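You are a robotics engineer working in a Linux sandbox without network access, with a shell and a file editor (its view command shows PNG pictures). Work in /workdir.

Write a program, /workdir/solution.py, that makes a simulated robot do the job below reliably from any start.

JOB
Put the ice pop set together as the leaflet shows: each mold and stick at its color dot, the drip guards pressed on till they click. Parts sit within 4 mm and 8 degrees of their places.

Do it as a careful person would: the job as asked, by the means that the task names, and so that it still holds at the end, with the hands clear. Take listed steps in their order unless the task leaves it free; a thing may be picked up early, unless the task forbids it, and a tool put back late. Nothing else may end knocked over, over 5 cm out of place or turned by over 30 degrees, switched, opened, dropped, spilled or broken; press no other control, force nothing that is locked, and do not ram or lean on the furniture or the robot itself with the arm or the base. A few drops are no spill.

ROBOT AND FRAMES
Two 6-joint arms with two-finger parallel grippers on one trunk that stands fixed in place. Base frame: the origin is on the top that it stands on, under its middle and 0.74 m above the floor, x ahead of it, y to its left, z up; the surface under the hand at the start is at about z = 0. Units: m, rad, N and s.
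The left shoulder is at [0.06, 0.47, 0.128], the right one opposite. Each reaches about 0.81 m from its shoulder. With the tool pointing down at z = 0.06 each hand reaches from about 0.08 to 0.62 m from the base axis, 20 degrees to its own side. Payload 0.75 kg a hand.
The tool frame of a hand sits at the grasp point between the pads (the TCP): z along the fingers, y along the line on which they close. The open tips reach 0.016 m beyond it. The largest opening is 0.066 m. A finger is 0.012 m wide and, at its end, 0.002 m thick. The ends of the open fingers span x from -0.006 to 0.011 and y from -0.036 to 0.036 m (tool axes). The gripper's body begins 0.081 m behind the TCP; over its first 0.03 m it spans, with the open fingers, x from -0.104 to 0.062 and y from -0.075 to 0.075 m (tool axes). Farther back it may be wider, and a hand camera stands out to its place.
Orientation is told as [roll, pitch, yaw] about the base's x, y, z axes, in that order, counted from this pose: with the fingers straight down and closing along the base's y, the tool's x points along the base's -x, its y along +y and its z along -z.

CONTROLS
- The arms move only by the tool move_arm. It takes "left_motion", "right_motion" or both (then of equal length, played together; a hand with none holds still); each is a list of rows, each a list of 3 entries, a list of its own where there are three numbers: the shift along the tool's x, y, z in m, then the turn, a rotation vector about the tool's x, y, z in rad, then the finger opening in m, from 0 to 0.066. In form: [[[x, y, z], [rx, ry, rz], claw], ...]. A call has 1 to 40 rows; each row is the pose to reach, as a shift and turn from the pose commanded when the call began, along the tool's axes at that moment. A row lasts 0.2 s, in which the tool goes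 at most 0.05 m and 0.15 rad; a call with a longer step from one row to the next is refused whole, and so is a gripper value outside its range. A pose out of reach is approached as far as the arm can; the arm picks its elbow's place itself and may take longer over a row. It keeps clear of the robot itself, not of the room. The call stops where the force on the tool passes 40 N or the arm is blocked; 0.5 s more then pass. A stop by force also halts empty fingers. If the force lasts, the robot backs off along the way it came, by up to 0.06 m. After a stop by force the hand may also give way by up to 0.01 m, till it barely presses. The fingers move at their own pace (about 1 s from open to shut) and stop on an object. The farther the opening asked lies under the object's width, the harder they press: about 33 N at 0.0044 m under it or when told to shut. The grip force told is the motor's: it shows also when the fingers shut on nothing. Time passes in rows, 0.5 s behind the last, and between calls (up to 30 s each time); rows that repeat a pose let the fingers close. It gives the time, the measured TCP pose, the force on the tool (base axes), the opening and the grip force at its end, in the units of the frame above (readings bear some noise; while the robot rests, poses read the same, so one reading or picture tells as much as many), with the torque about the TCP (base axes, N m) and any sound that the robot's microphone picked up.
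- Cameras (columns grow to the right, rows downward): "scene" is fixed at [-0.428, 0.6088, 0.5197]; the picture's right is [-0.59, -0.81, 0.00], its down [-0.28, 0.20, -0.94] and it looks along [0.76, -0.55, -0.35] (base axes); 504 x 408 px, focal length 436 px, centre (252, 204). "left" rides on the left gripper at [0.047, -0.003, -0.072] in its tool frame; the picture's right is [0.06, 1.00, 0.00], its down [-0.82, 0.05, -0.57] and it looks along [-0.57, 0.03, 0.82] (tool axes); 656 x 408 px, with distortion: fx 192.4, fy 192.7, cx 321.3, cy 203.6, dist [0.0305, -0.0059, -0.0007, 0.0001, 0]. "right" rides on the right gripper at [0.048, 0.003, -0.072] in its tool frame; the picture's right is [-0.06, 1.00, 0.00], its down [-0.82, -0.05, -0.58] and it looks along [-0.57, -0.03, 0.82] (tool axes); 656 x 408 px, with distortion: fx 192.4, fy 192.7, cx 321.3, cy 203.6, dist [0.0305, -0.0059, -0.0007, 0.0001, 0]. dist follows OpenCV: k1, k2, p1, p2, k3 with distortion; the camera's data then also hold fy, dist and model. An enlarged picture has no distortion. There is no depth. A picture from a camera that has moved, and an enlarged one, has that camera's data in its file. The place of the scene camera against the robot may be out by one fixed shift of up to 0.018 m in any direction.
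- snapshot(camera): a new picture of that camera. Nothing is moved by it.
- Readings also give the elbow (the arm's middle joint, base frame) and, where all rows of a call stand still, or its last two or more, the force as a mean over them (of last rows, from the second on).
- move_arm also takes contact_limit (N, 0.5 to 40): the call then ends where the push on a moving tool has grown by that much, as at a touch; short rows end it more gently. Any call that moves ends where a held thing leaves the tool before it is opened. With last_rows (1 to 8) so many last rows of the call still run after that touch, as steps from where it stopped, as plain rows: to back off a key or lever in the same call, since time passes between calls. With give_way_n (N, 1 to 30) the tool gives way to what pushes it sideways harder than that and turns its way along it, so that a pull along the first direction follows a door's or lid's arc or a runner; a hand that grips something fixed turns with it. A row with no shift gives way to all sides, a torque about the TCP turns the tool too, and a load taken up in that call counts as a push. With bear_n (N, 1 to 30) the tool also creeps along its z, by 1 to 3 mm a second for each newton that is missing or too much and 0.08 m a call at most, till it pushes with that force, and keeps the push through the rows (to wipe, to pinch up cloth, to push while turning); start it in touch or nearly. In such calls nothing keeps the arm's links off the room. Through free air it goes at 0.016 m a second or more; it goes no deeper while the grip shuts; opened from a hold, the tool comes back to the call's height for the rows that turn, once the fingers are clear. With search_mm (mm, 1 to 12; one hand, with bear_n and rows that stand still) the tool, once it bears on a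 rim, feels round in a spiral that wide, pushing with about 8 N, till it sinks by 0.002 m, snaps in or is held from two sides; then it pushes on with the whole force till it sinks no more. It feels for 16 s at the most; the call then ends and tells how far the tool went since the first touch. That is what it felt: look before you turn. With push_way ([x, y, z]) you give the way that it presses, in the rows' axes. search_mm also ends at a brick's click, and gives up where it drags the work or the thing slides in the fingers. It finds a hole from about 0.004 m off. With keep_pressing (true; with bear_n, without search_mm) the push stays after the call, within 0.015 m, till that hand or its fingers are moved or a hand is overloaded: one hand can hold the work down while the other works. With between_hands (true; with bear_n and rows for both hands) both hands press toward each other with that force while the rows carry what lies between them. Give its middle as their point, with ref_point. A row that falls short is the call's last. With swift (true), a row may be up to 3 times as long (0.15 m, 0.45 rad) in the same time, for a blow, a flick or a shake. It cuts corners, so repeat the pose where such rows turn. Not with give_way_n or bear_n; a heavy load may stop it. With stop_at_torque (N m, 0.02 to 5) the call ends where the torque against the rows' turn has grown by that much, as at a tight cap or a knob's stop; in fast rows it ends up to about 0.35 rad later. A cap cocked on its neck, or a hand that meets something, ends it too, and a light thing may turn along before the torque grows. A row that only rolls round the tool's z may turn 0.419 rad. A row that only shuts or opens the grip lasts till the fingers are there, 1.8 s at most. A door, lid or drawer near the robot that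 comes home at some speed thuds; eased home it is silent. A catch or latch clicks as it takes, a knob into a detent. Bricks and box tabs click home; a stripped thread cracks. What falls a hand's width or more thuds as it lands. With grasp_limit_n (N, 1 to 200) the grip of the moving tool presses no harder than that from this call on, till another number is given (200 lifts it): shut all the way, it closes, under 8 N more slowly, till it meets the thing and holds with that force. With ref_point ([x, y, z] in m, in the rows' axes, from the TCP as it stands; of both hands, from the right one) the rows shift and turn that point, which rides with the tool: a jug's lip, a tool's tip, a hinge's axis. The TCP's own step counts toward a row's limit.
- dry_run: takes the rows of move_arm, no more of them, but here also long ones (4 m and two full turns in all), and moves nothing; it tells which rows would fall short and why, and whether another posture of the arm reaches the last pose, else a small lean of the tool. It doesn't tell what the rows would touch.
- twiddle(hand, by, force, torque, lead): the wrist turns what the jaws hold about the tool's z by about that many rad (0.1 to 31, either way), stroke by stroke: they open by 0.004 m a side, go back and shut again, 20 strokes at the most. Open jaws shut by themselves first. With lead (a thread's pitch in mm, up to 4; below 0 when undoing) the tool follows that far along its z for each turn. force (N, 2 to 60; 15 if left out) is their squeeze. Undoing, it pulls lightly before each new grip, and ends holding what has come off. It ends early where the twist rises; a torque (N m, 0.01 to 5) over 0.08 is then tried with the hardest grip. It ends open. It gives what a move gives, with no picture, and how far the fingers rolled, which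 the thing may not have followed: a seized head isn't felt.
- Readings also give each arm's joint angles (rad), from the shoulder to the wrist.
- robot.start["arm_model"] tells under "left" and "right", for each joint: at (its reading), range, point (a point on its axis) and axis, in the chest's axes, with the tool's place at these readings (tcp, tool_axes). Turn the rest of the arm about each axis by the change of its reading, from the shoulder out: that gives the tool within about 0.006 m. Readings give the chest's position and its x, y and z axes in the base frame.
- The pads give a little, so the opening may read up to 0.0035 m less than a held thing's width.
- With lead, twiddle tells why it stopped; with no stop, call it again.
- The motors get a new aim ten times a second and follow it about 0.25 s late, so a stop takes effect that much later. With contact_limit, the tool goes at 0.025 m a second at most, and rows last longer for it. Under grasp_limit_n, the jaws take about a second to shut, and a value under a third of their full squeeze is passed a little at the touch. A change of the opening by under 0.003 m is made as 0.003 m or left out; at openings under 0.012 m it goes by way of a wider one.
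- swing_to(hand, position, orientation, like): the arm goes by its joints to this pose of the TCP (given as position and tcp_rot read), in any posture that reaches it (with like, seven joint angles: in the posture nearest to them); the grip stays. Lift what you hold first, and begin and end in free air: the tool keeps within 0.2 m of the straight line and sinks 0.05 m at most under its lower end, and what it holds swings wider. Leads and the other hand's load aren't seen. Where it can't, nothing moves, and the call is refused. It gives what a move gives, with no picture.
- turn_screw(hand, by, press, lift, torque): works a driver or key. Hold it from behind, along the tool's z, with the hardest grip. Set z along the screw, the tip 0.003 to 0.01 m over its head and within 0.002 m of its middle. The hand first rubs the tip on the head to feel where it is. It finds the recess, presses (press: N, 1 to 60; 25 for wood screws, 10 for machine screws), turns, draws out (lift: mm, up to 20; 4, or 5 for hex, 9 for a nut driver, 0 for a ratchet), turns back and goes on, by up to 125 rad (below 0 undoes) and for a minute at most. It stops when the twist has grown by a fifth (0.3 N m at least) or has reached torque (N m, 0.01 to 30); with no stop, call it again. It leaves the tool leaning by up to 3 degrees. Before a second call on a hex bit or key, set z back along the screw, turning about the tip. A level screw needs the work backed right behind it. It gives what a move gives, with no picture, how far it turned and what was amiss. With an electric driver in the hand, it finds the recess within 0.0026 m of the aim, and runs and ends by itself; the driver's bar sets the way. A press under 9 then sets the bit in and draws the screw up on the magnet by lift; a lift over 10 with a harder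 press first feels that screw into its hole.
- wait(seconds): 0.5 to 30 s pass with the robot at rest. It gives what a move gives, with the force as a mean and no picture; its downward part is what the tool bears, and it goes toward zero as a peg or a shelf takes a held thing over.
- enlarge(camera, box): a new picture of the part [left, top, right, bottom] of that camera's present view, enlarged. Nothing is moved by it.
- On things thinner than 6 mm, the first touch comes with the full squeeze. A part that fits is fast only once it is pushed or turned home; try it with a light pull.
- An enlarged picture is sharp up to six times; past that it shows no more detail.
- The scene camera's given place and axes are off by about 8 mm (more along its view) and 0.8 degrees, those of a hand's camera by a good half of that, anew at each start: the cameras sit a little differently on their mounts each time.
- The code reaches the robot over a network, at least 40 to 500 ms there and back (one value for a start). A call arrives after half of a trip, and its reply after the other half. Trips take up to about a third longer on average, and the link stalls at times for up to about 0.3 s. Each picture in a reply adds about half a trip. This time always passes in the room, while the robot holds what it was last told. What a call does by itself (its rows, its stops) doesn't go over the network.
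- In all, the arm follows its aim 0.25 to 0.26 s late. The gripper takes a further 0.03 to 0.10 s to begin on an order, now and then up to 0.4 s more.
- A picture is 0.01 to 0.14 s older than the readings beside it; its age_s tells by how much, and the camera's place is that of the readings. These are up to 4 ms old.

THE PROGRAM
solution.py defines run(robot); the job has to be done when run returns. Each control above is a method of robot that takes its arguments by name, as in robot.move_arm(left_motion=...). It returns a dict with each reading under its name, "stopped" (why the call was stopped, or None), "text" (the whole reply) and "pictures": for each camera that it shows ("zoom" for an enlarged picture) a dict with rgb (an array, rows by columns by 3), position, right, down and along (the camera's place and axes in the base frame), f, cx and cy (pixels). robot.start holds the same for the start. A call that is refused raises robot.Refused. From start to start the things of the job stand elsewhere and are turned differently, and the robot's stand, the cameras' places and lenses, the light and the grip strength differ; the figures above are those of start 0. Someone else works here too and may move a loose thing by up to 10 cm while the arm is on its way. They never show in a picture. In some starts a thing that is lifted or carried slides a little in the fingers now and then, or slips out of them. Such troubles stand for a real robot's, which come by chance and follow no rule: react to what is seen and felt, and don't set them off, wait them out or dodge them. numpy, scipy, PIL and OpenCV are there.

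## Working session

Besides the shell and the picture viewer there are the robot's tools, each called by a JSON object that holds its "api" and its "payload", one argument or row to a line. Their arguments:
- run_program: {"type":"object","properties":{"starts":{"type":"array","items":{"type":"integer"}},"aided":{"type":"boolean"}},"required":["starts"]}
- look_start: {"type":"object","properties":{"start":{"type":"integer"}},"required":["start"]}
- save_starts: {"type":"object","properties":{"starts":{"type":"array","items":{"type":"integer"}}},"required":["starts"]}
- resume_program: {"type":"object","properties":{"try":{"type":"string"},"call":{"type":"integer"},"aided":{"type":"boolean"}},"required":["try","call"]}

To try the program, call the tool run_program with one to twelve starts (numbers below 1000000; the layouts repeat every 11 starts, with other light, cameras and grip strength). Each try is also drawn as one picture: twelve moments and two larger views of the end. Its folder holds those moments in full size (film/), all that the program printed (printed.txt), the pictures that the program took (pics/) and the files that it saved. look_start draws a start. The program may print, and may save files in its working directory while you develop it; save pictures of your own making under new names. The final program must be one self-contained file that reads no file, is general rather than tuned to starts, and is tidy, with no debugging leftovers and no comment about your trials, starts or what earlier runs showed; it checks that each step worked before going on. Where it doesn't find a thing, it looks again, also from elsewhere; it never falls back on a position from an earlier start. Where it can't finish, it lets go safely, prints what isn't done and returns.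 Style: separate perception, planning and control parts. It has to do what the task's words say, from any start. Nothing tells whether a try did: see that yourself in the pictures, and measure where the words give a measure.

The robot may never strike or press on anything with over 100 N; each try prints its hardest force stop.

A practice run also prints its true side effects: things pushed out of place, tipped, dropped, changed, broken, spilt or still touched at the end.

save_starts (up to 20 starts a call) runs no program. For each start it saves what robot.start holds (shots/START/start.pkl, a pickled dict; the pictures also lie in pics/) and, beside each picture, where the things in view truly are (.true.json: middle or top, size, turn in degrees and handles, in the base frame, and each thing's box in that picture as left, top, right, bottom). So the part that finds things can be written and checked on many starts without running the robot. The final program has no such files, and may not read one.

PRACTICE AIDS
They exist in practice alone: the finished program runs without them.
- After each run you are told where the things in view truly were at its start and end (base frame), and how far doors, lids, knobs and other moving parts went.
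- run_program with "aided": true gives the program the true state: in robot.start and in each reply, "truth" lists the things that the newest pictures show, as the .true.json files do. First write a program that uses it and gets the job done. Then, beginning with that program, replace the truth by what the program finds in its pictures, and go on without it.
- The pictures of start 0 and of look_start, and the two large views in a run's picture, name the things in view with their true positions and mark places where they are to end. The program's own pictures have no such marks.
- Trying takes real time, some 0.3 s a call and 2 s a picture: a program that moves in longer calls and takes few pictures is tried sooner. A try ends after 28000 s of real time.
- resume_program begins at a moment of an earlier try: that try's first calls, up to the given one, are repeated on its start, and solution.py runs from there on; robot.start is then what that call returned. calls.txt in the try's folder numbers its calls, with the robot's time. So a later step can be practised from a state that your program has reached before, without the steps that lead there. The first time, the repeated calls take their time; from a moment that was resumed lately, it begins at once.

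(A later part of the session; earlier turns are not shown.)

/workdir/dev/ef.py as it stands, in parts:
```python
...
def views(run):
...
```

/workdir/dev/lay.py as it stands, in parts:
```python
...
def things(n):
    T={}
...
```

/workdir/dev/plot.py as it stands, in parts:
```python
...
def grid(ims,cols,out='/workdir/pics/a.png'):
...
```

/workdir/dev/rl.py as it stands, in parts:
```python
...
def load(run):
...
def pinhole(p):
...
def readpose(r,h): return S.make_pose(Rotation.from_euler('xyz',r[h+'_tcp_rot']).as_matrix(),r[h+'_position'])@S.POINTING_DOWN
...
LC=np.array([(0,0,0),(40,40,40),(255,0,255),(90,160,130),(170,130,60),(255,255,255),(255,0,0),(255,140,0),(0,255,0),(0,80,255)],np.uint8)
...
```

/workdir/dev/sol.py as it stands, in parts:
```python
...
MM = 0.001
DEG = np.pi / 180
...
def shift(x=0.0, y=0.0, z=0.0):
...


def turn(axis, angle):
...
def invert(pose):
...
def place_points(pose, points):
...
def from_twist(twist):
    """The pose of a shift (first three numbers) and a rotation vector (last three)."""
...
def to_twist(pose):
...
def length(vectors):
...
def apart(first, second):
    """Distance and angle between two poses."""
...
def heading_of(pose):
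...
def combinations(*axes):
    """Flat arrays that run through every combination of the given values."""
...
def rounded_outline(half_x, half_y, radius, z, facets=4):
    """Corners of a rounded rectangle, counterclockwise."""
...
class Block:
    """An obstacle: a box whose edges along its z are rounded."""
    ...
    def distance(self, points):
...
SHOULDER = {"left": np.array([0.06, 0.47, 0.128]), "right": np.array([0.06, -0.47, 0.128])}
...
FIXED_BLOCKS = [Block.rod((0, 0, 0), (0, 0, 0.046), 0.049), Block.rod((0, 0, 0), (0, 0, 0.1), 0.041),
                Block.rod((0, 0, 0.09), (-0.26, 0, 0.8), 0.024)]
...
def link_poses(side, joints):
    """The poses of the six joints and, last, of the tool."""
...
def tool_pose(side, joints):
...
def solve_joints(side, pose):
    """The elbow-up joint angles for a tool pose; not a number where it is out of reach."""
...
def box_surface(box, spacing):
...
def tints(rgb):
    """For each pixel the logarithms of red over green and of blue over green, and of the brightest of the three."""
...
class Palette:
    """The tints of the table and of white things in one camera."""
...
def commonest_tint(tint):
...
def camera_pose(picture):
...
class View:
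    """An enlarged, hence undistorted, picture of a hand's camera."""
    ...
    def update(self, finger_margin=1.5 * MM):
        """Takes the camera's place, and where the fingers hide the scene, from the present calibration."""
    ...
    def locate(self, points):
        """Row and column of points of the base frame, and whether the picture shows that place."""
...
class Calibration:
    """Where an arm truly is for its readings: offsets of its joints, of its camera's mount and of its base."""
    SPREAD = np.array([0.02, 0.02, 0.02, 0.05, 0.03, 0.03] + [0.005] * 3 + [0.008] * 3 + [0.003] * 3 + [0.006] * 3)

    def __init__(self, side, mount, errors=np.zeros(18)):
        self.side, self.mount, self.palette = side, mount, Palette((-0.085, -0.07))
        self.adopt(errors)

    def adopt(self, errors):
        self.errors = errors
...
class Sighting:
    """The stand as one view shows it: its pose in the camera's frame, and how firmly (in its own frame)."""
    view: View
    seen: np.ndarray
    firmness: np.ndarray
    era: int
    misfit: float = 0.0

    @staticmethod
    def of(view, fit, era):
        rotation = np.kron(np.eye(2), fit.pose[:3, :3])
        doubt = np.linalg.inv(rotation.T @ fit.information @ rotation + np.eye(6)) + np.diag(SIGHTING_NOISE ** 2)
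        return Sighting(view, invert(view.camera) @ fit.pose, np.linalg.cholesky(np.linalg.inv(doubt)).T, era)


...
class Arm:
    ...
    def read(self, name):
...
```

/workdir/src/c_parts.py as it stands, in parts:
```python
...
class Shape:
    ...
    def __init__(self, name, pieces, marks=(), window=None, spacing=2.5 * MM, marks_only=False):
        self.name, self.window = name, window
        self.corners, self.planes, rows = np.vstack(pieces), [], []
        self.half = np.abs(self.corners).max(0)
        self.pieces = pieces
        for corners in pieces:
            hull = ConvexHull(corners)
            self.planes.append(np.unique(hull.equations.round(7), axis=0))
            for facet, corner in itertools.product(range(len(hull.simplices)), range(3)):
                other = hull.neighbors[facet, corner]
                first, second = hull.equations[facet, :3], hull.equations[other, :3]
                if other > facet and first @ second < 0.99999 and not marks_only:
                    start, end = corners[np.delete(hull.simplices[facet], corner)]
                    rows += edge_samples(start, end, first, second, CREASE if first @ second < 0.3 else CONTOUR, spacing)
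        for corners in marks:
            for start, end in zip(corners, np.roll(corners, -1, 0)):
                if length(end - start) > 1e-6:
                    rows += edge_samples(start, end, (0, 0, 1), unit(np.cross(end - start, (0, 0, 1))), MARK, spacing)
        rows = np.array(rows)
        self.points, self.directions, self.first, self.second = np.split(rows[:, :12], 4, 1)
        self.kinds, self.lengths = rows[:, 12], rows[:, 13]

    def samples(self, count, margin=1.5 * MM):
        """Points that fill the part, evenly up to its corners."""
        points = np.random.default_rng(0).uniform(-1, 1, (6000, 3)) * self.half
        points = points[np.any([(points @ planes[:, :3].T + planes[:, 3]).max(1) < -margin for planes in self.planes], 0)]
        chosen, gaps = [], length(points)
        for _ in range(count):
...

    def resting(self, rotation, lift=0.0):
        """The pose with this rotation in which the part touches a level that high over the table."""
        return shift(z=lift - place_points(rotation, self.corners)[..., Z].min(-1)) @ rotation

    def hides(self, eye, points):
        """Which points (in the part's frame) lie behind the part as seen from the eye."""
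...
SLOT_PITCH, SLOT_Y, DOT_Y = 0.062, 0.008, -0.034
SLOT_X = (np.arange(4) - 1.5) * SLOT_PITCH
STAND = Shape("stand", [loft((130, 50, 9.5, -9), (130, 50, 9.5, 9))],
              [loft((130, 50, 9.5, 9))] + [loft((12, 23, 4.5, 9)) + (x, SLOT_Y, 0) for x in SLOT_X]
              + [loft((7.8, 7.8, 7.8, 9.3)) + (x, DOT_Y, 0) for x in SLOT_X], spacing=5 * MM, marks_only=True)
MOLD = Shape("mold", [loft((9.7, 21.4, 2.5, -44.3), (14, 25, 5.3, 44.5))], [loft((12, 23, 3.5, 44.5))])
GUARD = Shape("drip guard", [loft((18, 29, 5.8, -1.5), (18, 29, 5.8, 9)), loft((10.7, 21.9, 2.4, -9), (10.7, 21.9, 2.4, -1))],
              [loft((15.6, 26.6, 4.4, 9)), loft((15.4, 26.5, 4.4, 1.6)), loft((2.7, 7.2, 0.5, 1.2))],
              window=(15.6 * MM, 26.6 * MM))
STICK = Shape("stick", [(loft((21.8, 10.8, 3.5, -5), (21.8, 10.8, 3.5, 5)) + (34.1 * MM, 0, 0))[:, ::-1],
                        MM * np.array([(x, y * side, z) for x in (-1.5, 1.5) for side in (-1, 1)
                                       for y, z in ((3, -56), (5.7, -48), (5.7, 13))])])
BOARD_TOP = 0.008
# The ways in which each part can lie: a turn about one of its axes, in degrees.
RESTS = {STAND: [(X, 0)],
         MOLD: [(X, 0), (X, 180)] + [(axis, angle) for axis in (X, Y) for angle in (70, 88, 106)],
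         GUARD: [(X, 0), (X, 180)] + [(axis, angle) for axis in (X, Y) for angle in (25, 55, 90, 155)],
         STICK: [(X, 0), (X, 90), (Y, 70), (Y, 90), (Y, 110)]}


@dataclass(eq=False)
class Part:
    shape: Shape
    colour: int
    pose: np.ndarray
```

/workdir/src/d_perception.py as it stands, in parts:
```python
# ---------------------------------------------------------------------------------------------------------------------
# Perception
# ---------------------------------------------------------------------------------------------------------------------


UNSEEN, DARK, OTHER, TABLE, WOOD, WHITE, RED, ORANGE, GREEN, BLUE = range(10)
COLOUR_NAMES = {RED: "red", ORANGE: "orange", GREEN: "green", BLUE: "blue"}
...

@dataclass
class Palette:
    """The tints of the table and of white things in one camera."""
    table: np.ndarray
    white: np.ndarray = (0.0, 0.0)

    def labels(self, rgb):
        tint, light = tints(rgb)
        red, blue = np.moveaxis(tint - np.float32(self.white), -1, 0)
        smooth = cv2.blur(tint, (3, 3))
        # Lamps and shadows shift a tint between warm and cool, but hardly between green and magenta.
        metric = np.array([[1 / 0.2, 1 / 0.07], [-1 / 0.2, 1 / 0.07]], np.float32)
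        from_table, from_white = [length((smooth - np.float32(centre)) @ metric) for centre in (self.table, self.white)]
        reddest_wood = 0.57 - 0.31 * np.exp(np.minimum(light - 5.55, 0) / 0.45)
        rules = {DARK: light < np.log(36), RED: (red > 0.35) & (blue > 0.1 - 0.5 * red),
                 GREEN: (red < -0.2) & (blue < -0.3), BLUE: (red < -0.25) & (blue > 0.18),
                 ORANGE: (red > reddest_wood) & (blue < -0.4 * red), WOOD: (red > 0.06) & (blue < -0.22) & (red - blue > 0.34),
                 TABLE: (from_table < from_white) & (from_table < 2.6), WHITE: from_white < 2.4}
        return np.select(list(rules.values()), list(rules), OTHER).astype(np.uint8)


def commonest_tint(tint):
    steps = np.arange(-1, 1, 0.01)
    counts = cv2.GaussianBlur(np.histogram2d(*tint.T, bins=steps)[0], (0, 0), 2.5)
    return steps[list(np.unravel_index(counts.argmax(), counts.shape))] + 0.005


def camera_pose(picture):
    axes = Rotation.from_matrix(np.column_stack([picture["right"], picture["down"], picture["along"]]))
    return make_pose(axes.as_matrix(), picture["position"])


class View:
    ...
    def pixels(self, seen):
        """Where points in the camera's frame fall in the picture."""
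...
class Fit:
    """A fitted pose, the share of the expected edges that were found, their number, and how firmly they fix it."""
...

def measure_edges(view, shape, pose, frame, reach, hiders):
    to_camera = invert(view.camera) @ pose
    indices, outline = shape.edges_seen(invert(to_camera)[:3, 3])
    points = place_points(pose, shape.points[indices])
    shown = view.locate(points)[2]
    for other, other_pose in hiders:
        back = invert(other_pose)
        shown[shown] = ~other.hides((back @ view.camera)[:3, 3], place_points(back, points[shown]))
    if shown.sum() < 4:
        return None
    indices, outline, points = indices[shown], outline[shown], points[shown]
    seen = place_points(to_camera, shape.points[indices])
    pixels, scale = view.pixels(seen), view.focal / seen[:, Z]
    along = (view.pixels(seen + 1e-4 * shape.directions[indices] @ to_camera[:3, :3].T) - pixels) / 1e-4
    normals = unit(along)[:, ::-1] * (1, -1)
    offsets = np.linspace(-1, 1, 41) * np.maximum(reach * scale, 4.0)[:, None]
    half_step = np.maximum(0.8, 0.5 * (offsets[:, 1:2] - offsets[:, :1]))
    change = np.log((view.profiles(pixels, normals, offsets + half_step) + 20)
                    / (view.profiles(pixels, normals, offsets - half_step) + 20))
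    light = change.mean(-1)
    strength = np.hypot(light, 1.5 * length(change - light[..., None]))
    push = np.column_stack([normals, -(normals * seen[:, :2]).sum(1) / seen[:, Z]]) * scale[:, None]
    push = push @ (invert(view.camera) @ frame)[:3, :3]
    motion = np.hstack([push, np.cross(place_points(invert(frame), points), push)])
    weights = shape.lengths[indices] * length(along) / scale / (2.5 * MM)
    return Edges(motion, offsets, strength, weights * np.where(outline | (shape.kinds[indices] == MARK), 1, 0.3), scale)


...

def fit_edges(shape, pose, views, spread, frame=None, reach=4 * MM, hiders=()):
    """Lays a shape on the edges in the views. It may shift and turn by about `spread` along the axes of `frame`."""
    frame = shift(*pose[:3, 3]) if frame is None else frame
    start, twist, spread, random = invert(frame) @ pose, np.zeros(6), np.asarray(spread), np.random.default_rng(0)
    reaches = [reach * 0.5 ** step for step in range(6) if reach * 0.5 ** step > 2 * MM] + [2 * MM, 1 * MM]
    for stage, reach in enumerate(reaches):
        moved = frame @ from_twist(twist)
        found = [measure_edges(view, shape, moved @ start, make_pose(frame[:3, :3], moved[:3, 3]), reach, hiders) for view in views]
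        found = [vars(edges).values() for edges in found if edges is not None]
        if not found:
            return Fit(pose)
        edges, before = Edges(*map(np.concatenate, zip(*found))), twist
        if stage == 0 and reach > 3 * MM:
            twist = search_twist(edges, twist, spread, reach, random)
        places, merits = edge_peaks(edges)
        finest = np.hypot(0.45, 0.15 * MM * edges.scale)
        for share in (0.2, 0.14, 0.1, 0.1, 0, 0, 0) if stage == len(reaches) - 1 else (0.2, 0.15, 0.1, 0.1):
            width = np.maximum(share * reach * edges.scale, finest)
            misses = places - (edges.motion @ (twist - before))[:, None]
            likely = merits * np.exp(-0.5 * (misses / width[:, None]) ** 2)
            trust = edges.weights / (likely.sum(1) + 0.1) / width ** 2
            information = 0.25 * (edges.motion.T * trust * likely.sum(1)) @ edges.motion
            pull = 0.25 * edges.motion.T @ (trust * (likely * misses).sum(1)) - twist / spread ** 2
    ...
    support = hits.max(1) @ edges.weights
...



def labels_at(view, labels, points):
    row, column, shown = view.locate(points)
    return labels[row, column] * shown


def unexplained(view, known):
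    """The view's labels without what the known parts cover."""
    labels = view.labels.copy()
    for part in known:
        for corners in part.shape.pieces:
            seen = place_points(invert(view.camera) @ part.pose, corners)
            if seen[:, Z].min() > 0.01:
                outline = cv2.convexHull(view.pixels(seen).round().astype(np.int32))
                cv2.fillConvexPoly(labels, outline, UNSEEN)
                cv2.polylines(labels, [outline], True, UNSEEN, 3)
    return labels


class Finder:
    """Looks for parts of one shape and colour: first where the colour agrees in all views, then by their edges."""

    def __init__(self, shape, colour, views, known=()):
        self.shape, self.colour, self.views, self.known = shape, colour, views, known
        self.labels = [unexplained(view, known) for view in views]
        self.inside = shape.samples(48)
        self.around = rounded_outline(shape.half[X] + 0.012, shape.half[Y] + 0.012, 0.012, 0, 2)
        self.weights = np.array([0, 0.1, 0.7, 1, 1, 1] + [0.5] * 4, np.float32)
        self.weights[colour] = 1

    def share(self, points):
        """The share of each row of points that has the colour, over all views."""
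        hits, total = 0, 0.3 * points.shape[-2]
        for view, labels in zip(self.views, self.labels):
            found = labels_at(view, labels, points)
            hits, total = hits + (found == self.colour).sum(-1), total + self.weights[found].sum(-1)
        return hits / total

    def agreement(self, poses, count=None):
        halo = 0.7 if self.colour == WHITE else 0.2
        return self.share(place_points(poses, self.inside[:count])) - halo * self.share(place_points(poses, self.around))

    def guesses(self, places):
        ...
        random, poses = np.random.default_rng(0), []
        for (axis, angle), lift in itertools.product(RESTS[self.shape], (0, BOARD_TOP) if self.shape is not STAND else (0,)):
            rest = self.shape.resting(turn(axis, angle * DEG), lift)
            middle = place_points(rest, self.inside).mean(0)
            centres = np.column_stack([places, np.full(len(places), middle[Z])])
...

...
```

View /workdir/pics/a.png

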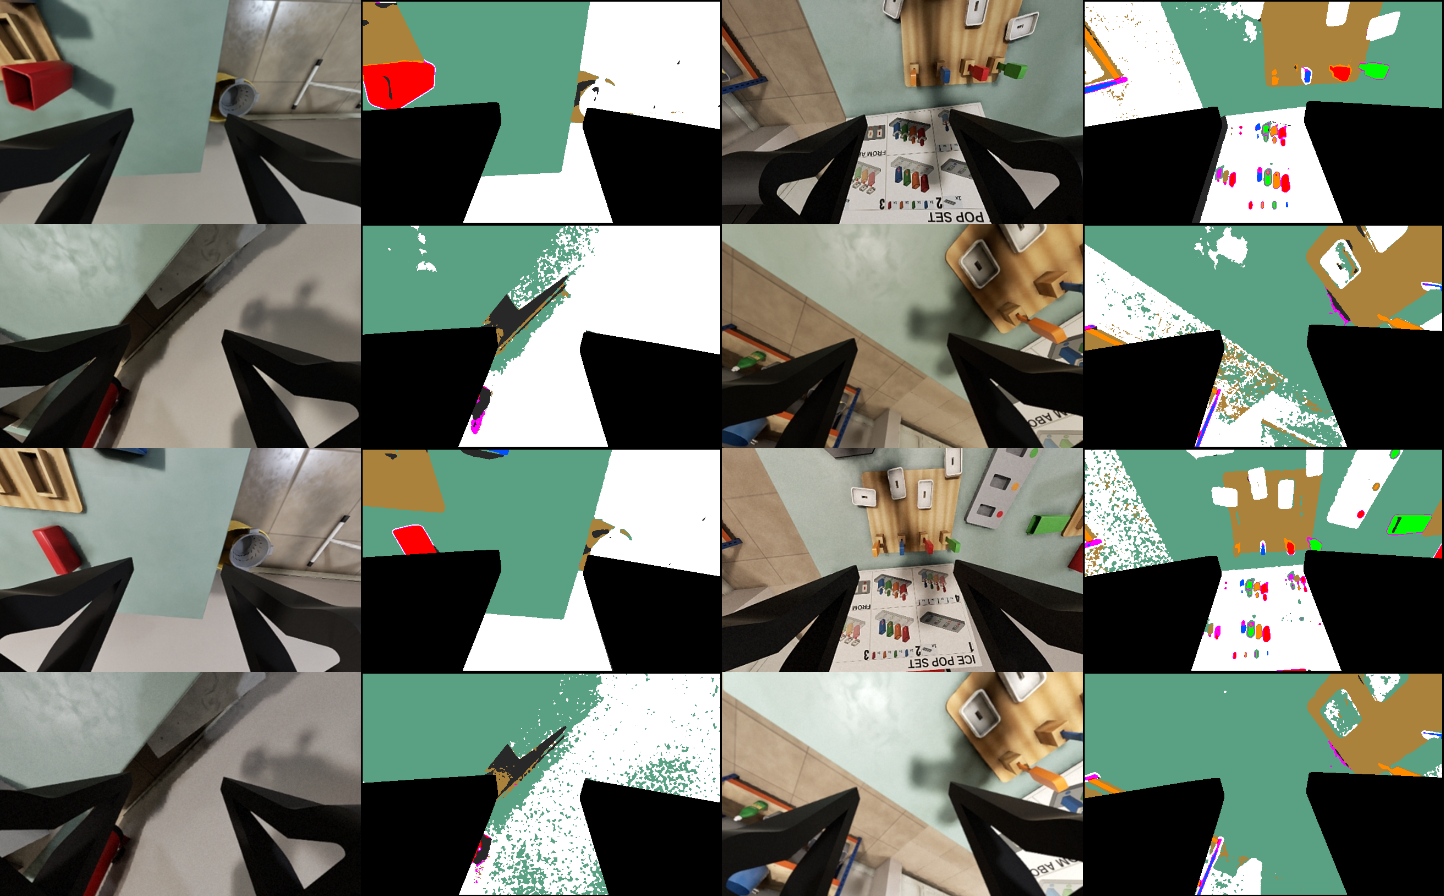

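```bash
cd /workdir; export OMP_NUM_THREADS=1 OPENBLAS_NUM_THREADS=1; cat > dev/t23.py <<'EOF'
from rl import *
from plot import grid
from lay import things
G=np.stack(S.combinations(np.arange(-.05,.45,.004),np.arange(-.5,.5,.004),[0.]),-1); ims=[]
for n in range(20):
    st=pickle.load(open(f'/workdir/shots/{n}/start.pkl','rb')); s=f'{n:2d} '; T=things(n)
    for h in S.SIDES:
        cal=S.Calibration(h,S.invert(readpose(st,h))@S.camera_pose(st['pictures'][h])); v=S.View(pinhole(st['pictures'][h]),cal,.066)
        r,c,ok=v.locate(G); t,l=S.tints(v.rgb); tt=t[r[ok],c[ok]]; m=S.commonest_tint(tt); s+=f'{h} table {m.sum():.2f} {m[0]-m[1]:.2f} '
        for name,half in (('ice pop stand',(.11,.03,0)),('leaflet',(.18,.03,0))):
            for th in [x for x in T if x['name']==name]:
                P=S.place_points(S.shift(*th['centre'])@S.turn(2,th['yaw']*S.DEG),np.random.uniform(-1,1,(2000,3))*half); r,c,ok=v.locate(P)
                if ok.sum()>200: w=S.commonest_tint(t[r[ok],c[ok]]); s+=f'{name[-5:]} {w.sum():.2f} {w[0]-w[1]:.2f} '
        if n in (6,17,8,18):
            cal.palette=S.Palette(m); v.update(); ims+=[cv2.resize(v.rgb,None,fx=.55,fy=.55),cv2.resize(LC[v.labels*v.free],None,fx=.55,fy=.55)]
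    print(s)
grid(ims,4)
EOF
cd dev; python t23.py
```

```text
 0 left table -0.15 -0.02 right table -0.15 -0.02 stand 0.00 0.01 aflet -0.02 0.07 
 1 left table -0.11 0.02 stand 0.03 0.06 right table -0.14 -0.03 stand 0.00 -0.01 aflet -0.03 0.04 
 2 left table -0.21 -0.08 right table -0.18 -0.03 aflet -0.03 0.10 
 3 left table -0.20 -0.11 stand -0.03 -0.08 right table -0.18 -0.03 stand 0.00 -0.01 aflet -0.03 0.06 
 4 left table -0.14 -0.03 right table -0.15 -0.04 stand 0.01 0.00 aflet -0.01 0.06 
 5 left table -0.19 0.04 right table -0.18 0.03 stand -0.01 0.08 aflet -0.03 0.12 
 6 left table -0.16 -0.01 right table -0.17 0.08 
 7 left table -0.17 0.00 stand -0.01 0.04 right table -0.15 -0.04 aflet -0.02 0.07 
 8 left table -0.11 0.14 stand 0.03 0.16 right table -0.14 0.03 stand 0.00 0.05 aflet -0.02 0.11 
 9 left table -0.12 -0.05 right table -0.12 0.03 stand 0.02 0.07 aflet 0.00 0.11 
10 left table -0.17 -0.02 right table -0.20 -0.07 stand -0.03 -0.04 aflet -0.04 0.03 
11 left table -0.17 0.02 right table -0.21 0.00 stand -0.01 0.04 aflet -0.04 0.11 
12 left table -0.16 -0.07 right table -0.14 -0.05 stand 0.01 -0.02 aflet -0.01 0.06 
13 left table -0.15 -0.02 right table -0.17 0.04 stand 0.01 0.06 aflet -0.01 0.12 
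14 left table -0.17 0.02 right table -0.20 0.03 stand -0.01 0.04 aflet -0.04 0.11 
15 left table -0.19 -0.04 right table -0.18 -0.01 stand -0.02 0.03 aflet -0.03 0.06 
16 left table -0.14 -0.11 right table -0.15 -0.04 stand 0.01 0.00 aflet 0.00 0.07 
17 left table -0.08 -0.01 right table -0.09 0.00 
18 left table -0.22 0.05 right table -0.17 0.12 stand -0.01 0.14 aflet -0.01 0.18 
19 left table -0.13 -0.06 right table -0.18 -0.03 aflet -0.03 0.06 
```

View /workdir/pics/a.png

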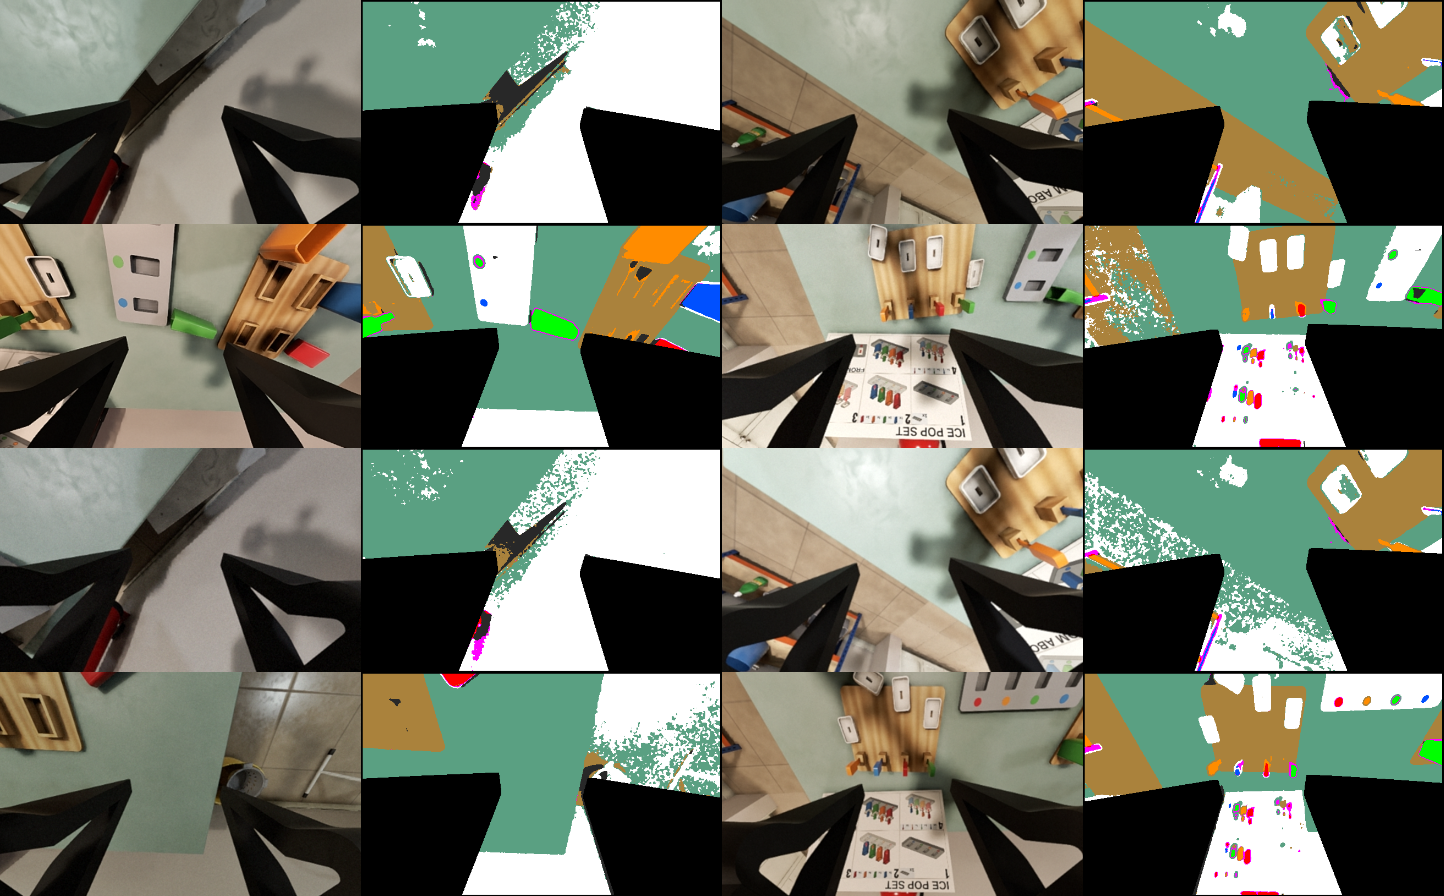

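```bash
cd /workdir
python - <<'EOF'
import re
p='/workdir/src/d_perception.py'; s=open(p).read()
a=s.index('@dataclass\nclass Palette:'); b=s.index('    def labels(self, rgb):')
s=s[:a]+'''class Palette:
    """The tint of the table in one camera, as its views show it, and that of white things, which follows from it."""
    USUAL_TABLE = (-0.085, -0.075)
    BETWEEN_ARMS = np.stack(combinations(np.arange(-0.05, 0.45, 0.005), np.arange(-0.5, 0.5, 0.005), [0.0]), -1)

    def __init__(self, views=()):
        samples = [[self.USUAL_TABLE] * 20]
        for view in views:
            row, column, shown = view.locate(self.BETWEEN_ARMS)
            samples.append(tints(view.rgb)[0][row[shown], column[shown]])
        red, blue = np.vstack(samples).T
        greenish, steps = (red + blue < -0.06) & (np.abs(red - blue) < 0.25), np.arange(-0.5, 0.5, 0.01)
        counts = cv2.GaussianBlur(np.histogram2d(red[greenish], blue[greenish], bins=steps)[0], (0, 0), 2.5)
        self.table = steps[list(np.unravel_index(counts.argmax(), counts.shape))] + 0.005
        self.white = (self.table[0] - self.table[1] + 0.03) * np.array([0.5, -0.5])

'''+s[b:]
a=s.index('def commonest_tint'); b=s.index('def camera_pose')
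s=s[:a]+s[b:]
s=s.replace('''# ---------------------------------------------------------------------------------------------------------------------


UNSEEN''','''# ---------------------------------------------------------------------------------------------------------------------

NEAR_BOX, WIDE_BOX = (130, 0, 526, 246), (60, 0, 596, 333)
UNSEEN''')
a=s.index('\n\ndef labels_at')
s=s[:a]+'''
def labels_at(view, labels, points):
    row, column, shown = view.locate(points)
    return labels[row, column] * shown


def unexplained(view, known, colour=None):
    """The view's labels without what the known parts cover; the given colour stays where they have another."""
    labels = view.labels.copy()
    for part in known:
        covered = np.zeros_like(labels)
        for corners in part.shape.pieces:
            seen = place_points(invert(view.camera) @ part.pose, corners)
            if seen[:, Z].min() > 0.01:
                outline = cv2.convexHull(view.pixels(seen).round().astype(np.int32))
                cv2.fillConvexPoly(covered, outline, 1)
                cv2.polylines(covered, [outline], True, 1, 3)
        labels[(covered > 0) & ((labels != colour) | (part.colour == colour))] = UNSEEN
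    return labels


class Finder:
    """Looks for a part of one shape and colour: first where the colour agrees in all views, then by its edges."""

    def __init__(self, shape, colour, views, known=()):
        self.shape, self.colour, self.views, self.known = shape, colour, views, known
        self.labels = [unexplained(view, known, colour) for view in views]
        self.around = rounded_outline(shape.half[X] + 0.012, shape.half[Y] + 0.012, 0.012, 0, 2)
        self.weights = np.array([0, 0.1, 0.7, 1, 1, 1] + [0.5] * 4, np.float32)
        self.weights[colour] = 1

    def share(self, points):
        """The share of each row of points that has the colour, over all views."""
        hits, total = 0, 0.3 * points.shape[-2]
        for view, labels in zip(self.views, self.labels):
            found = labels_at(view, labels, points)
            hits, total = hits + (found == self.colour).sum(-1), total + self.weights[found].sum(-1)
        return hits / total

    def agreement(self, poses, count=None):
        """How well the colour fills the part in these poses and ends round it."""
        halo = 0.7 if self.colour == WHITE else 0.2
        return self.share(place_points(poses, self.shape.filling[:count])) - halo * self.share(place_points(poses, self.around))

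    def guesses(self, supports, count, yaw_step):
        """Poses at rest on these points that agree with the colour, the best first."""
        random, poses = np.random.default_rng(0), []
        for axis, angle in RESTS[self.shape]:
            rest = self.shape.resting(turn(axis, angle * DEG))
            middle = place_points(rest, self.shape.filling).mean(0)
            centres = supports + (0, 0, middle[Z])
            centres = random.permutation(centres[self.share(centres[:, None]) > 0.4])[:count * 8 // len(RESTS[self.shape])]
            yaws = np.arange(0, 360 if angle % 180 or self.shape is STAND else 180, yaw_step) * DEG
            poses.append((shift(*centres.T)[:, None] @ turn(Z, yaws) @ shift(*-middle) @ rest).reshape(-1, 4, 4))
        poses = np.concatenate(poses)
        scores = self.agreement(poses, 16)
        order = np.argsort(-scores)
        return poses[order[scores[order] > 0.35]]

    def spots(self, supports):
        """The places where such a part may lie, the likeliest first."""
        centres, spots = self.guesses(supports, 200, 30)[:, :3, 3], []
        while len(centres):
            spots.append(centres[0])
            centres = centres[length(centres[:, :2] - centres[0, :2]) > 0.7 * length(self.shape.half[:2]) + 0.015]
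        return spots

    def polish(self, pose):
        """Samples its way to the nearby pose that agrees best with the colour."""
        spread = np.array([0.005, 0.005, 0.003, 0.1, 0.1, 0.15]) * (1, 1, *[self.shape is not STAND] * 3, 1) + 1e-6
        random, mean, width, frame = np.random.default_rng(0), np.zeros(6), spread, shift(*pose[:3, 3])
        for _ in range(5):
            twists = random.normal(mean, width, (120, 6))
            poses = frame @ from_twist(twists) @ invert(frame) @ pose
            sunk = np.maximum(-place_points(poses, self.shape.filling)[..., Z].min(1), 0)
            scores = self.agreement(poses) - 0.003 * np.square(twists / spread).sum(1) - 10 * sunk
            best = twists[np.argsort(-scores)[:15]]
            mean, width = best.mean(0), 0.8 * best.std(0) + 0.3 * width
        return frame @ from_twist(mean) @ invert(frame) @ pose

    def fit(self, pose, spread=(0.004, 0.004, 0.004, 0.1, 0.1, 0.1), frame=None, reach=5 * MM):
        """Lays the part on its edges near a pose."""
        fit = fit_edges(self.shape, pose, self.views, spread, frame, reach, self.known)
        fit.agreement = self.agreement(fit.pose)
        return fit

    def identify(self, supports, spot):
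        """The best fit, in whatever way of lying, near a spot."""
        near = length(supports[:, :2] - spot[:2]) < 0.02 + 0.2 * length(self.shape.half)
        poses, fits = self.guesses(supports[near], 150, 15), [Fit(shift(*spot))]
        while len(poses) and len(fits) < 8:
            fits.append(self.fit(self.polish(poses[0])))
            alike = np.einsum("ji,nji->ni", poses[0, :3, :3], poses[:, :3, :3])
            poses = poses[(alike[:, Z] < 0.93) | ((alike[:, X] if self.shape is STAND else np.abs(alike[:, X])) < 0.8)]
        return max(fits, key=lambda fit: fit.merit)
'''
s=s.replace('''    for other, other_pose in hiders:
        back = invert(other_pose)
        shown[shown] = ~other.hides((back @ view.camera)[:3, 3], place_points(back, points[shown]))
''','''    shown[shown] = ~hidden(view.camera[:3, 3], points[shown], hiders)
''')
s=s.replace('''def measure_edges(''','''def hidden(eye, points, parts):
    """Which of the points lie behind one of the parts."""
    behind = np.zeros(len(points), bool)
    for part in parts:
        back = invert(part.pose)
        behind |= part.shape.hides(place_points(back, eye[None])[0], place_points(back, points))
    return behind


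def measure_edges(''')
s=s.replace("def fit_edges(shape, pose, views, spread, frame=None, reach=4 * MM, hiders=()):","def fit_edges(shape, pose, views, spread, frame, reach, hiders):")
open(p,'w').write(s)

p='/workdir/src/c_parts.py'; s=open(p).read()
s=s.replace('''        self.kinds, self.lengths = rows[:, 12], rows[:, 13]

    def samples(self, count, margin=1.5 * MM):
        """Points that fill the part, evenly up to its corners."""
''','''        self.kinds, self.lengths = rows[:, 12], rows[:, 13]
        self.filling = self.samples(48)
        self.boxes = [np.column_stack([corners.min(0), corners.max(0)]) for corners in pieces]

    def samples(self, count, margin=1.0 * MM):
        """Points that fill the part, evenly up to its corners."""
''')
s=s.replace('''    def resting(self, rotation, lift=0.0):
        """The pose with this rotation in which the part touches a level that high over the table."""
        return shift(z=lift - place_points''','''    def resting(self, rotation):
        """The pose with this rotation in which the part touches the table."""
        return shift(z=-place_points''')
a=s.index('\n\nBOARD_TOP')
s=s[:a]+'''
# The ways in which each part can lie: a turn about one of its axes, in degrees.
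RESTS = {STAND: [(X, 0)],
         MOLD: [(X, 0), (X, 180)] + [(axis, angle) for axis in (X, Y) for angle in (70, 88, 106)],
         GUARD: [(X, 0), (X, 180)] + [(axis, angle) for axis in (X, Y) for angle in (25, 55, 90, 155)],
         STICK: [(X, 0), (X, 90), (Y, 70), (Y, 90), (Y, 110)]}
BOARD_TOP = 0.008
MOLD_BOARD_HALF, STICK_BOARD_HALF = np.array([0.085, 0.105]), np.array([0.1, 0.12])
MOLD_HOLDERS = [shift(x, y, 0.012) for x in (-0.042, 0.042) for y in (-0.052, 0.052)]
MOLD_HOLDER_HALF, STICK_HOLDER_HALF = (0.02, 0.031, 0.012), (0.014, 0.014, 0.022)


@dataclass
class Step:
    """How one kind of part goes onto what comes before it (its base), and how it is handled."""
    base: Shape
    seat: float  # height of its middle over that of its base
    depth: float  # how far it sinks into its base
    lift: float  # how far it has to rise to come free of a holder
    grips: tuple  # heights at which it can be gripped, the best first
    setbacks: tuple  # how far the pads may stay short of its middle
    wide_cost: float  # drawback of a grip across its wide side
    lookout: tuple  # how far aside of and above its entry it is held to see the base
    rests: tuple  # the ways in which it may be put down for a new grip


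STEPS = {MOLD: Step(STAND, 0.0395, 0.014, 0.04, (0.028, 0.01), (0, 0.004, 0.008), 0.3, (0.03, 0.035), ((X, 0), (Y, 87.2))),
         GUARD: Step(MOLD, 0.0475, 0.007, 0.03, (0.004,), (0, 0.004), 1.0, (0.03, 0.035), ((X, 0), (Y, 90), (X, 90))),
         STICK: Step(GUARD, -0.011, 0.068, 0.05, (0.038,), (0, 0.004, 0.008, 0.011), 0.5, (0.0, 0.022), ((Y, 90),))}


@dataclass(eq=False)
class Part:
    shape: Shape
    colour: int
    pose: np.ndarray

    def blocks(self):
        return [Block(self.pose @ shift(*box.mean(1)), np.ptp(box, axis=1) / 2, 1.5 * MM) for box in self.shape.boxes]

    def spheres(self):
        """Spheres (x, y, z, radius) that cover the part."""
        points = place_points(self.pose, np.vstack([box_surface(box, 0.015) for box in self.shape.boxes]))
        return np.column_stack([points, np.full(len(points), 2 * MM)])
'''
open(p,'w').write(s)
EOF
cat > src/e_calibration.py <<'EOF'
class Calibration:
    """Where an arm truly is for its readings: offsets of its joints, of its camera's mount and of its base."""
    SPREAD = np.array([0.02, 0.02, 0.02, 0.05, 0.03, 0.03] + [0.005] * 3 + [0.008] * 3 + [0.003] * 3 + [0.006] * 3)

    def __init__(self, side, mount, palette, errors=np.zeros(18)):
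        self.side, self.mount, self.palette = side, mount, palette
        self.adopt(errors)

    def adopt(self, errors):
        self.errors = errors
        self.base = shift(*SHOULDER[self.side]) @ from_twist(errors[12:]) @ shift(*-SHOULDER[self.side])
        self.eye = self.mount @ from_twist(errors[6:12])

    def links(self, joints):
        return [self.base @ pose for pose in link_poses(self.side, joints + self.errors[:6])]

    def tool(self, joints):
        return self.base @ tool_pose(self.side, joints + self.errors[:6])

    def camera(self, joints):
        return self.tool(joints) @ self.eye

    def joints(self, tool):
        return solve_joints(self.side, invert(self.base) @ tool) - self.errors[:6]

    def sensitivity(self, joints, stand):
        """How the stand seems to shift and turn (in its own frame) for each error, then for a move on the table."""
        seen = invert(self.camera(joints)) @ stand
        changed = [Calibration(self.side, self.mount, None, self.errors + step).camera(joints) for step in 1e-5 * np.eye(18)]
        slopes = np.moveaxis(to_twist(invert(seen) @ invert(np.array(changed)) @ stand), 0, -1) / 1e-5
        return np.concatenate([slopes, np.broadcast_to(np.eye(6)[:, [0, 1, 5]], slopes.shape[:-1] + (3,))], -1)


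class Sighting:
    """The stand as one view shows it: its pose in the camera's frame, and how firmly (in its own frame)."""
    NOISE = np.array([0.4 * MM, 0.4 * MM, 0.5 * MM, 0.003, 0.002, 0.002])

    def __init__(self, view, fit):
        rotation = np.kron(np.eye(2), fit.pose[:3, :3])
        doubt = np.linalg.inv(rotation.T @ fit.information @ rotation + np.eye(6)) + np.diag(self.NOISE ** 2)
        self.view, self.seen = view, invert(view.camera) @ fit.pose
        self.firmness, self.misfit = np.linalg.cholesky(np.linalg.inv(doubt)).T, 0.0


def level_stand(pose):
    return shift(pose[X, 3], pose[Y, 3], STAND.half[Z]) @ turn(Z, heading_of(pose))


def calibrate(calibrations, sightings):
    """Finds the errors with which all sightings show the stand in one place on the table; returns that place."""
    spread = np.concatenate([Calibration.SPREAD] * len(calibrations) + [np.full(3, 100)])
    stand = level_stand(sightings[-1].view.camera @ sightings[-1].seen)
    for tolerance in (np.inf, 30, 10, 5, 4, 4):
        errors = np.concatenate([calibration.errors for calibration in calibrations] + [np.zeros(3)])
        information, pull = np.diag(spread ** -2.0), -errors / spread ** 2
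        for sighting in sightings:
            calibration, joints = sighting.view.calibration, sighting.view.joints
            miss = sighting.firmness @ to_twist(invert(stand) @ calibration.camera(joints) @ sighting.seen)
            slope = np.zeros((6, len(spread)))
            columns = np.r_[18 * calibrations.index(calibration) + np.arange(18), -3:0]
            slope[:, columns] = sighting.firmness @ calibration.sensitivity(joints, stand)
            sighting.misfit = length(miss)
            trust = 1 / (1 + (sighting.misfit / tolerance) ** 2)
            information, pull = information + trust * slope.T @ slope, pull + trust * slope.T @ miss
        *steps, (x, y, yaw) = np.split(np.linalg.solve(information, pull), 18 * np.arange(1, len(calibrations) + 1))
        for calibration, step in zip(calibrations, steps):
            calibration.adopt(calibration.errors + step)
        stand = stand @ shift(x, y) @ turn(Z, yaw)
    return stand


def read_dots(stand, views):
    """The colour of the dot at each slot."""
    dots = place_points(stand, np.array([rounded_outline(0.004, 0.004, 0.004, 0.009) + (x, DOT_Y, 0) for x in SLOT_X]))
    labels = np.hstack([labels_at(view, view.labels, dots) for view in views])
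    return max(itertools.permutations(COLOUR_NAMES), key=lambda order: (labels == np.array(order)[:, None]).sum())
EOF
cat > src/e_scene.py <<'EOF'
CELL = 0.005
CELLS = np.stack(np.meshgrid(np.arange(-0.5, 0.9, CELL), np.arange(-0.9, 0.9, CELL), 0.0, indexing="ij"), -1)[:, :, 0]
FARTHEST = 0.6
TALLEST = 0.27


def without_specks(mask, size):
    """The part of a mask of cells that a disc of this size can sweep."""
    disc = cv2.getStructuringElement(cv2.MORPH_ELLIPSE, (round(size / CELL) | 1,) * 2)
    return cv2.morphologyEx(mask.astype(np.uint8), cv2.MORPH_OPEN, disc) > 0


def signed_distance(mask):
    return CELL * (ndimage.distance_transform_edt(~mask) - ndimage.distance_transform_edt(mask))


def large_patches(mask, area):
    patches, count = ndimage.label(mask)
    return [patches == index for index in 1 + np.flatnonzero(np.bincount(patches.ravel())[1:] * CELL ** 2 > area)]


def cells_under(blocks, margin):
    under = np.zeros(CELLS.shape[:2], bool)
    for block in blocks:
        near = length(CELLS[..., :2] - block.pose[:2, 3]) < length(block.half) + margin
        under[near] |= block.distance(CELLS[near] + (0, 0, block.pose[Z, 3])) < margin
    return under


def cells_shown(view, cells):
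    return view.locate(cells)[2] & (length(cells - view.camera[:3, 3]) < FARTHEST)


class Ground:
    """A map of the table: how far it reaches, where it is bare, where boards lie and where something tall may stand."""

    def __init__(self, views, parts):
        labels = np.array([labels_at(view, unexplained(view, parts), CELLS) * cells_shown(view, CELLS) for view in views])
        seen, table, wood = (labels > DARK).sum(0), (labels == TABLE).sum(0), (labels == WOOD).sum(0)
        feet = cells_under([block for block in FIXED_BLOCKS if block.pose[Z, 3] < 0.05], 0.0)
        surely = np.any([feet] + large_patches(without_specks(table > 0.6 * seen, 0.03), 0.015), 0)
        top = np.zeros(feet.shape, np.uint8)
        cv2.fillConvexPoly(top, cv2.convexHull(np.argwhere(surely.T).astype(np.int32)), 1)
        self.inward = -signed_distance(top > 0)
        bare, wooden = (table > 0.3 * seen) & (self.inward > 0), (wood > 0.3 * seen) & (self.inward > 0)
        self.boards = [block for patch in large_patches(without_specks(wooden, 0.01), 0.012) for block in self.board(patch)]
        known = bare | wooden | cells_under([block for part in parts for block in part.blocks()] + self.boards, 0.008)
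        self.bare = signed_distance(~bare | cells_under(self.boards, 0.0) | feet)
        self.tall = signed_distance(without_specks(~known & (signed_distance(feet) > 0.03), 0.035)) - 0.01
        self.open = ~without_specks(~known, 0.13) & (self.inward > 0) & ~feet

    @staticmethod
    def board(patch):
        """The blocks of the board that a wooden patch of cells shows."""
        centre, size, angle = cv2.minAreaRect(CELLS[patch][:, :2].astype(np.float32))
        pose, half = shift(*centre) @ turn(Z, (angle + 90 * (size[X] > size[Y])) * DEG), np.sort(size) / 2
        holders = MOLD_HOLDERS if length(half - MOLD_BOARD_HALF) < min(0.02, length(half - STICK_BOARD_HALF)) else []
        return [Block(pose, (*half, BOARD_TOP), 0.01)] + [Block(pose @ holder, MOLD_HOLDER_HALF) for holder in holders]

    def gaps(self, points):
        """How far the points are from anything tall and from walls, which may stand a little beyond the table."""
        index = np.clip(((points[..., :2] - CELLS[0, 0, :2]) / CELL + 0.5).astype(int), 0, np.array(CELLS.shape[:2]) - 1)
        row, column = index[..., 0], index[..., 1]
        return np.minimum(self.inward[row, column] + 0.06, np.maximum(self.tall[row, column], points[..., Z] - TALLEST))


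class Scene:
    """What is known of the table and of the parts on it."""

    def __init__(self):
        self.parts, self.dots, self.clicked = [], (), set()
        self.ground, self.first_seen = None, []

    @property
    def stand(self):
        return next((part for part in self.parts if part.shape is STAND), None)

    def others(self, *parts):
        return [part for part in self.parts if part not in parts]

    def blocks(self, *without):
        """The obstacles on the table; a stick that was first seen upright stands in a holder."""
        holders = [Block(shift(*part.pose[:2, 3], STICK_HOLDER_HALF[Z]) @ turn(Z, heading_of(part.pose)), STICK_HOLDER_HALF)
                   for part in self.first_seen if part.shape is STICK and part.pose[Z, Z] > 0.9 and part.pose[Z, 3] < 0.075]
        return self.ground.boards + holders + [block for part in self.others(*without) for block in part.blocks()]

    def colour(self, shape, slot):
        return WHITE if shape is GUARD else self.dots[slot]

    def missing(self, shape):
        """The colours of the parts of this shape whose place is not known."""
        colours = [self.colour(shape, slot) for slot in range(len(self.dots))]
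        for part in self.parts:
            if part.shape is shape:
                colours.remove(part.colour)
        return colours

    def seat(self, shape, slot):
        """The pose that a part is to have at a slot."""
        below = self.stand.pose @ shift(SLOT_X[slot], SLOT_Y) if shape is MOLD else self.seat(STEPS[shape].base, slot)
        return below @ shift(z=STEPS[shape].seat)

    def seated(self, shape, slot):
        """The part of this shape that sits at a slot, if any does."""
        if shape is STAND:
            return self.stand
        return next((part for part in self.parts if part.shape is shape and part.colour == self.colour(shape, slot)
                     and sits(part.pose, self.seat(shape, slot), 3.5 * MM, 6 * DEG)), None)

    def all_seated(self):
        return [part for shape in STEPS for slot in range(len(self.dots)) if (part := self.seated(shape, slot))]

    def move(self, part, pose):
        """Takes in a new pose of a part; what sits in the stand moves along with it."""
        change = pose @ invert(part.pose)
        for moved in [part] + (self.all_seated() if part.shape is STAND else []):
            moved.pose = change @ moved.pose

    def supports(self, shape):
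        """The points on which a part of this shape may rest."""
        points = [CELLS[self.ground.open]]
        if shape is not STAND:
            points += [CELLS[cells_under([block], 0.0) & self.ground.open] + (0, 0, block.pose[Z, 3] + block.half[Z])
                       for block in self.blocks() if block.pose[Z, Z] > 0.99]
        return np.vstack(points)

    def free_spots(self, near, count):
        """Bare places with room round them, the nearest first."""
        spots = CELLS[(self.ground.bare > 0.045) & ~cells_under(self.blocks(), 0.055)]
        spots, chosen = spots[np.argsort(length(spots - near))], []
        while len(spots) and len(chosen) < count:
            chosen.append(spots[0])
            spots = spots[length(spots - spots[0]) > 0.06]
        return np.reshape(chosen, (-1, 3))


def sits(pose, seat, distance, angle):
    """Whether a part is this near to a pose, either way round."""
    distances, angles = apart(pose, seat @ turn(Z, np.array([0, np.pi])))
    return distances[0] < distance and angles.min() < angle
EOF
```

```text
(no output)
```

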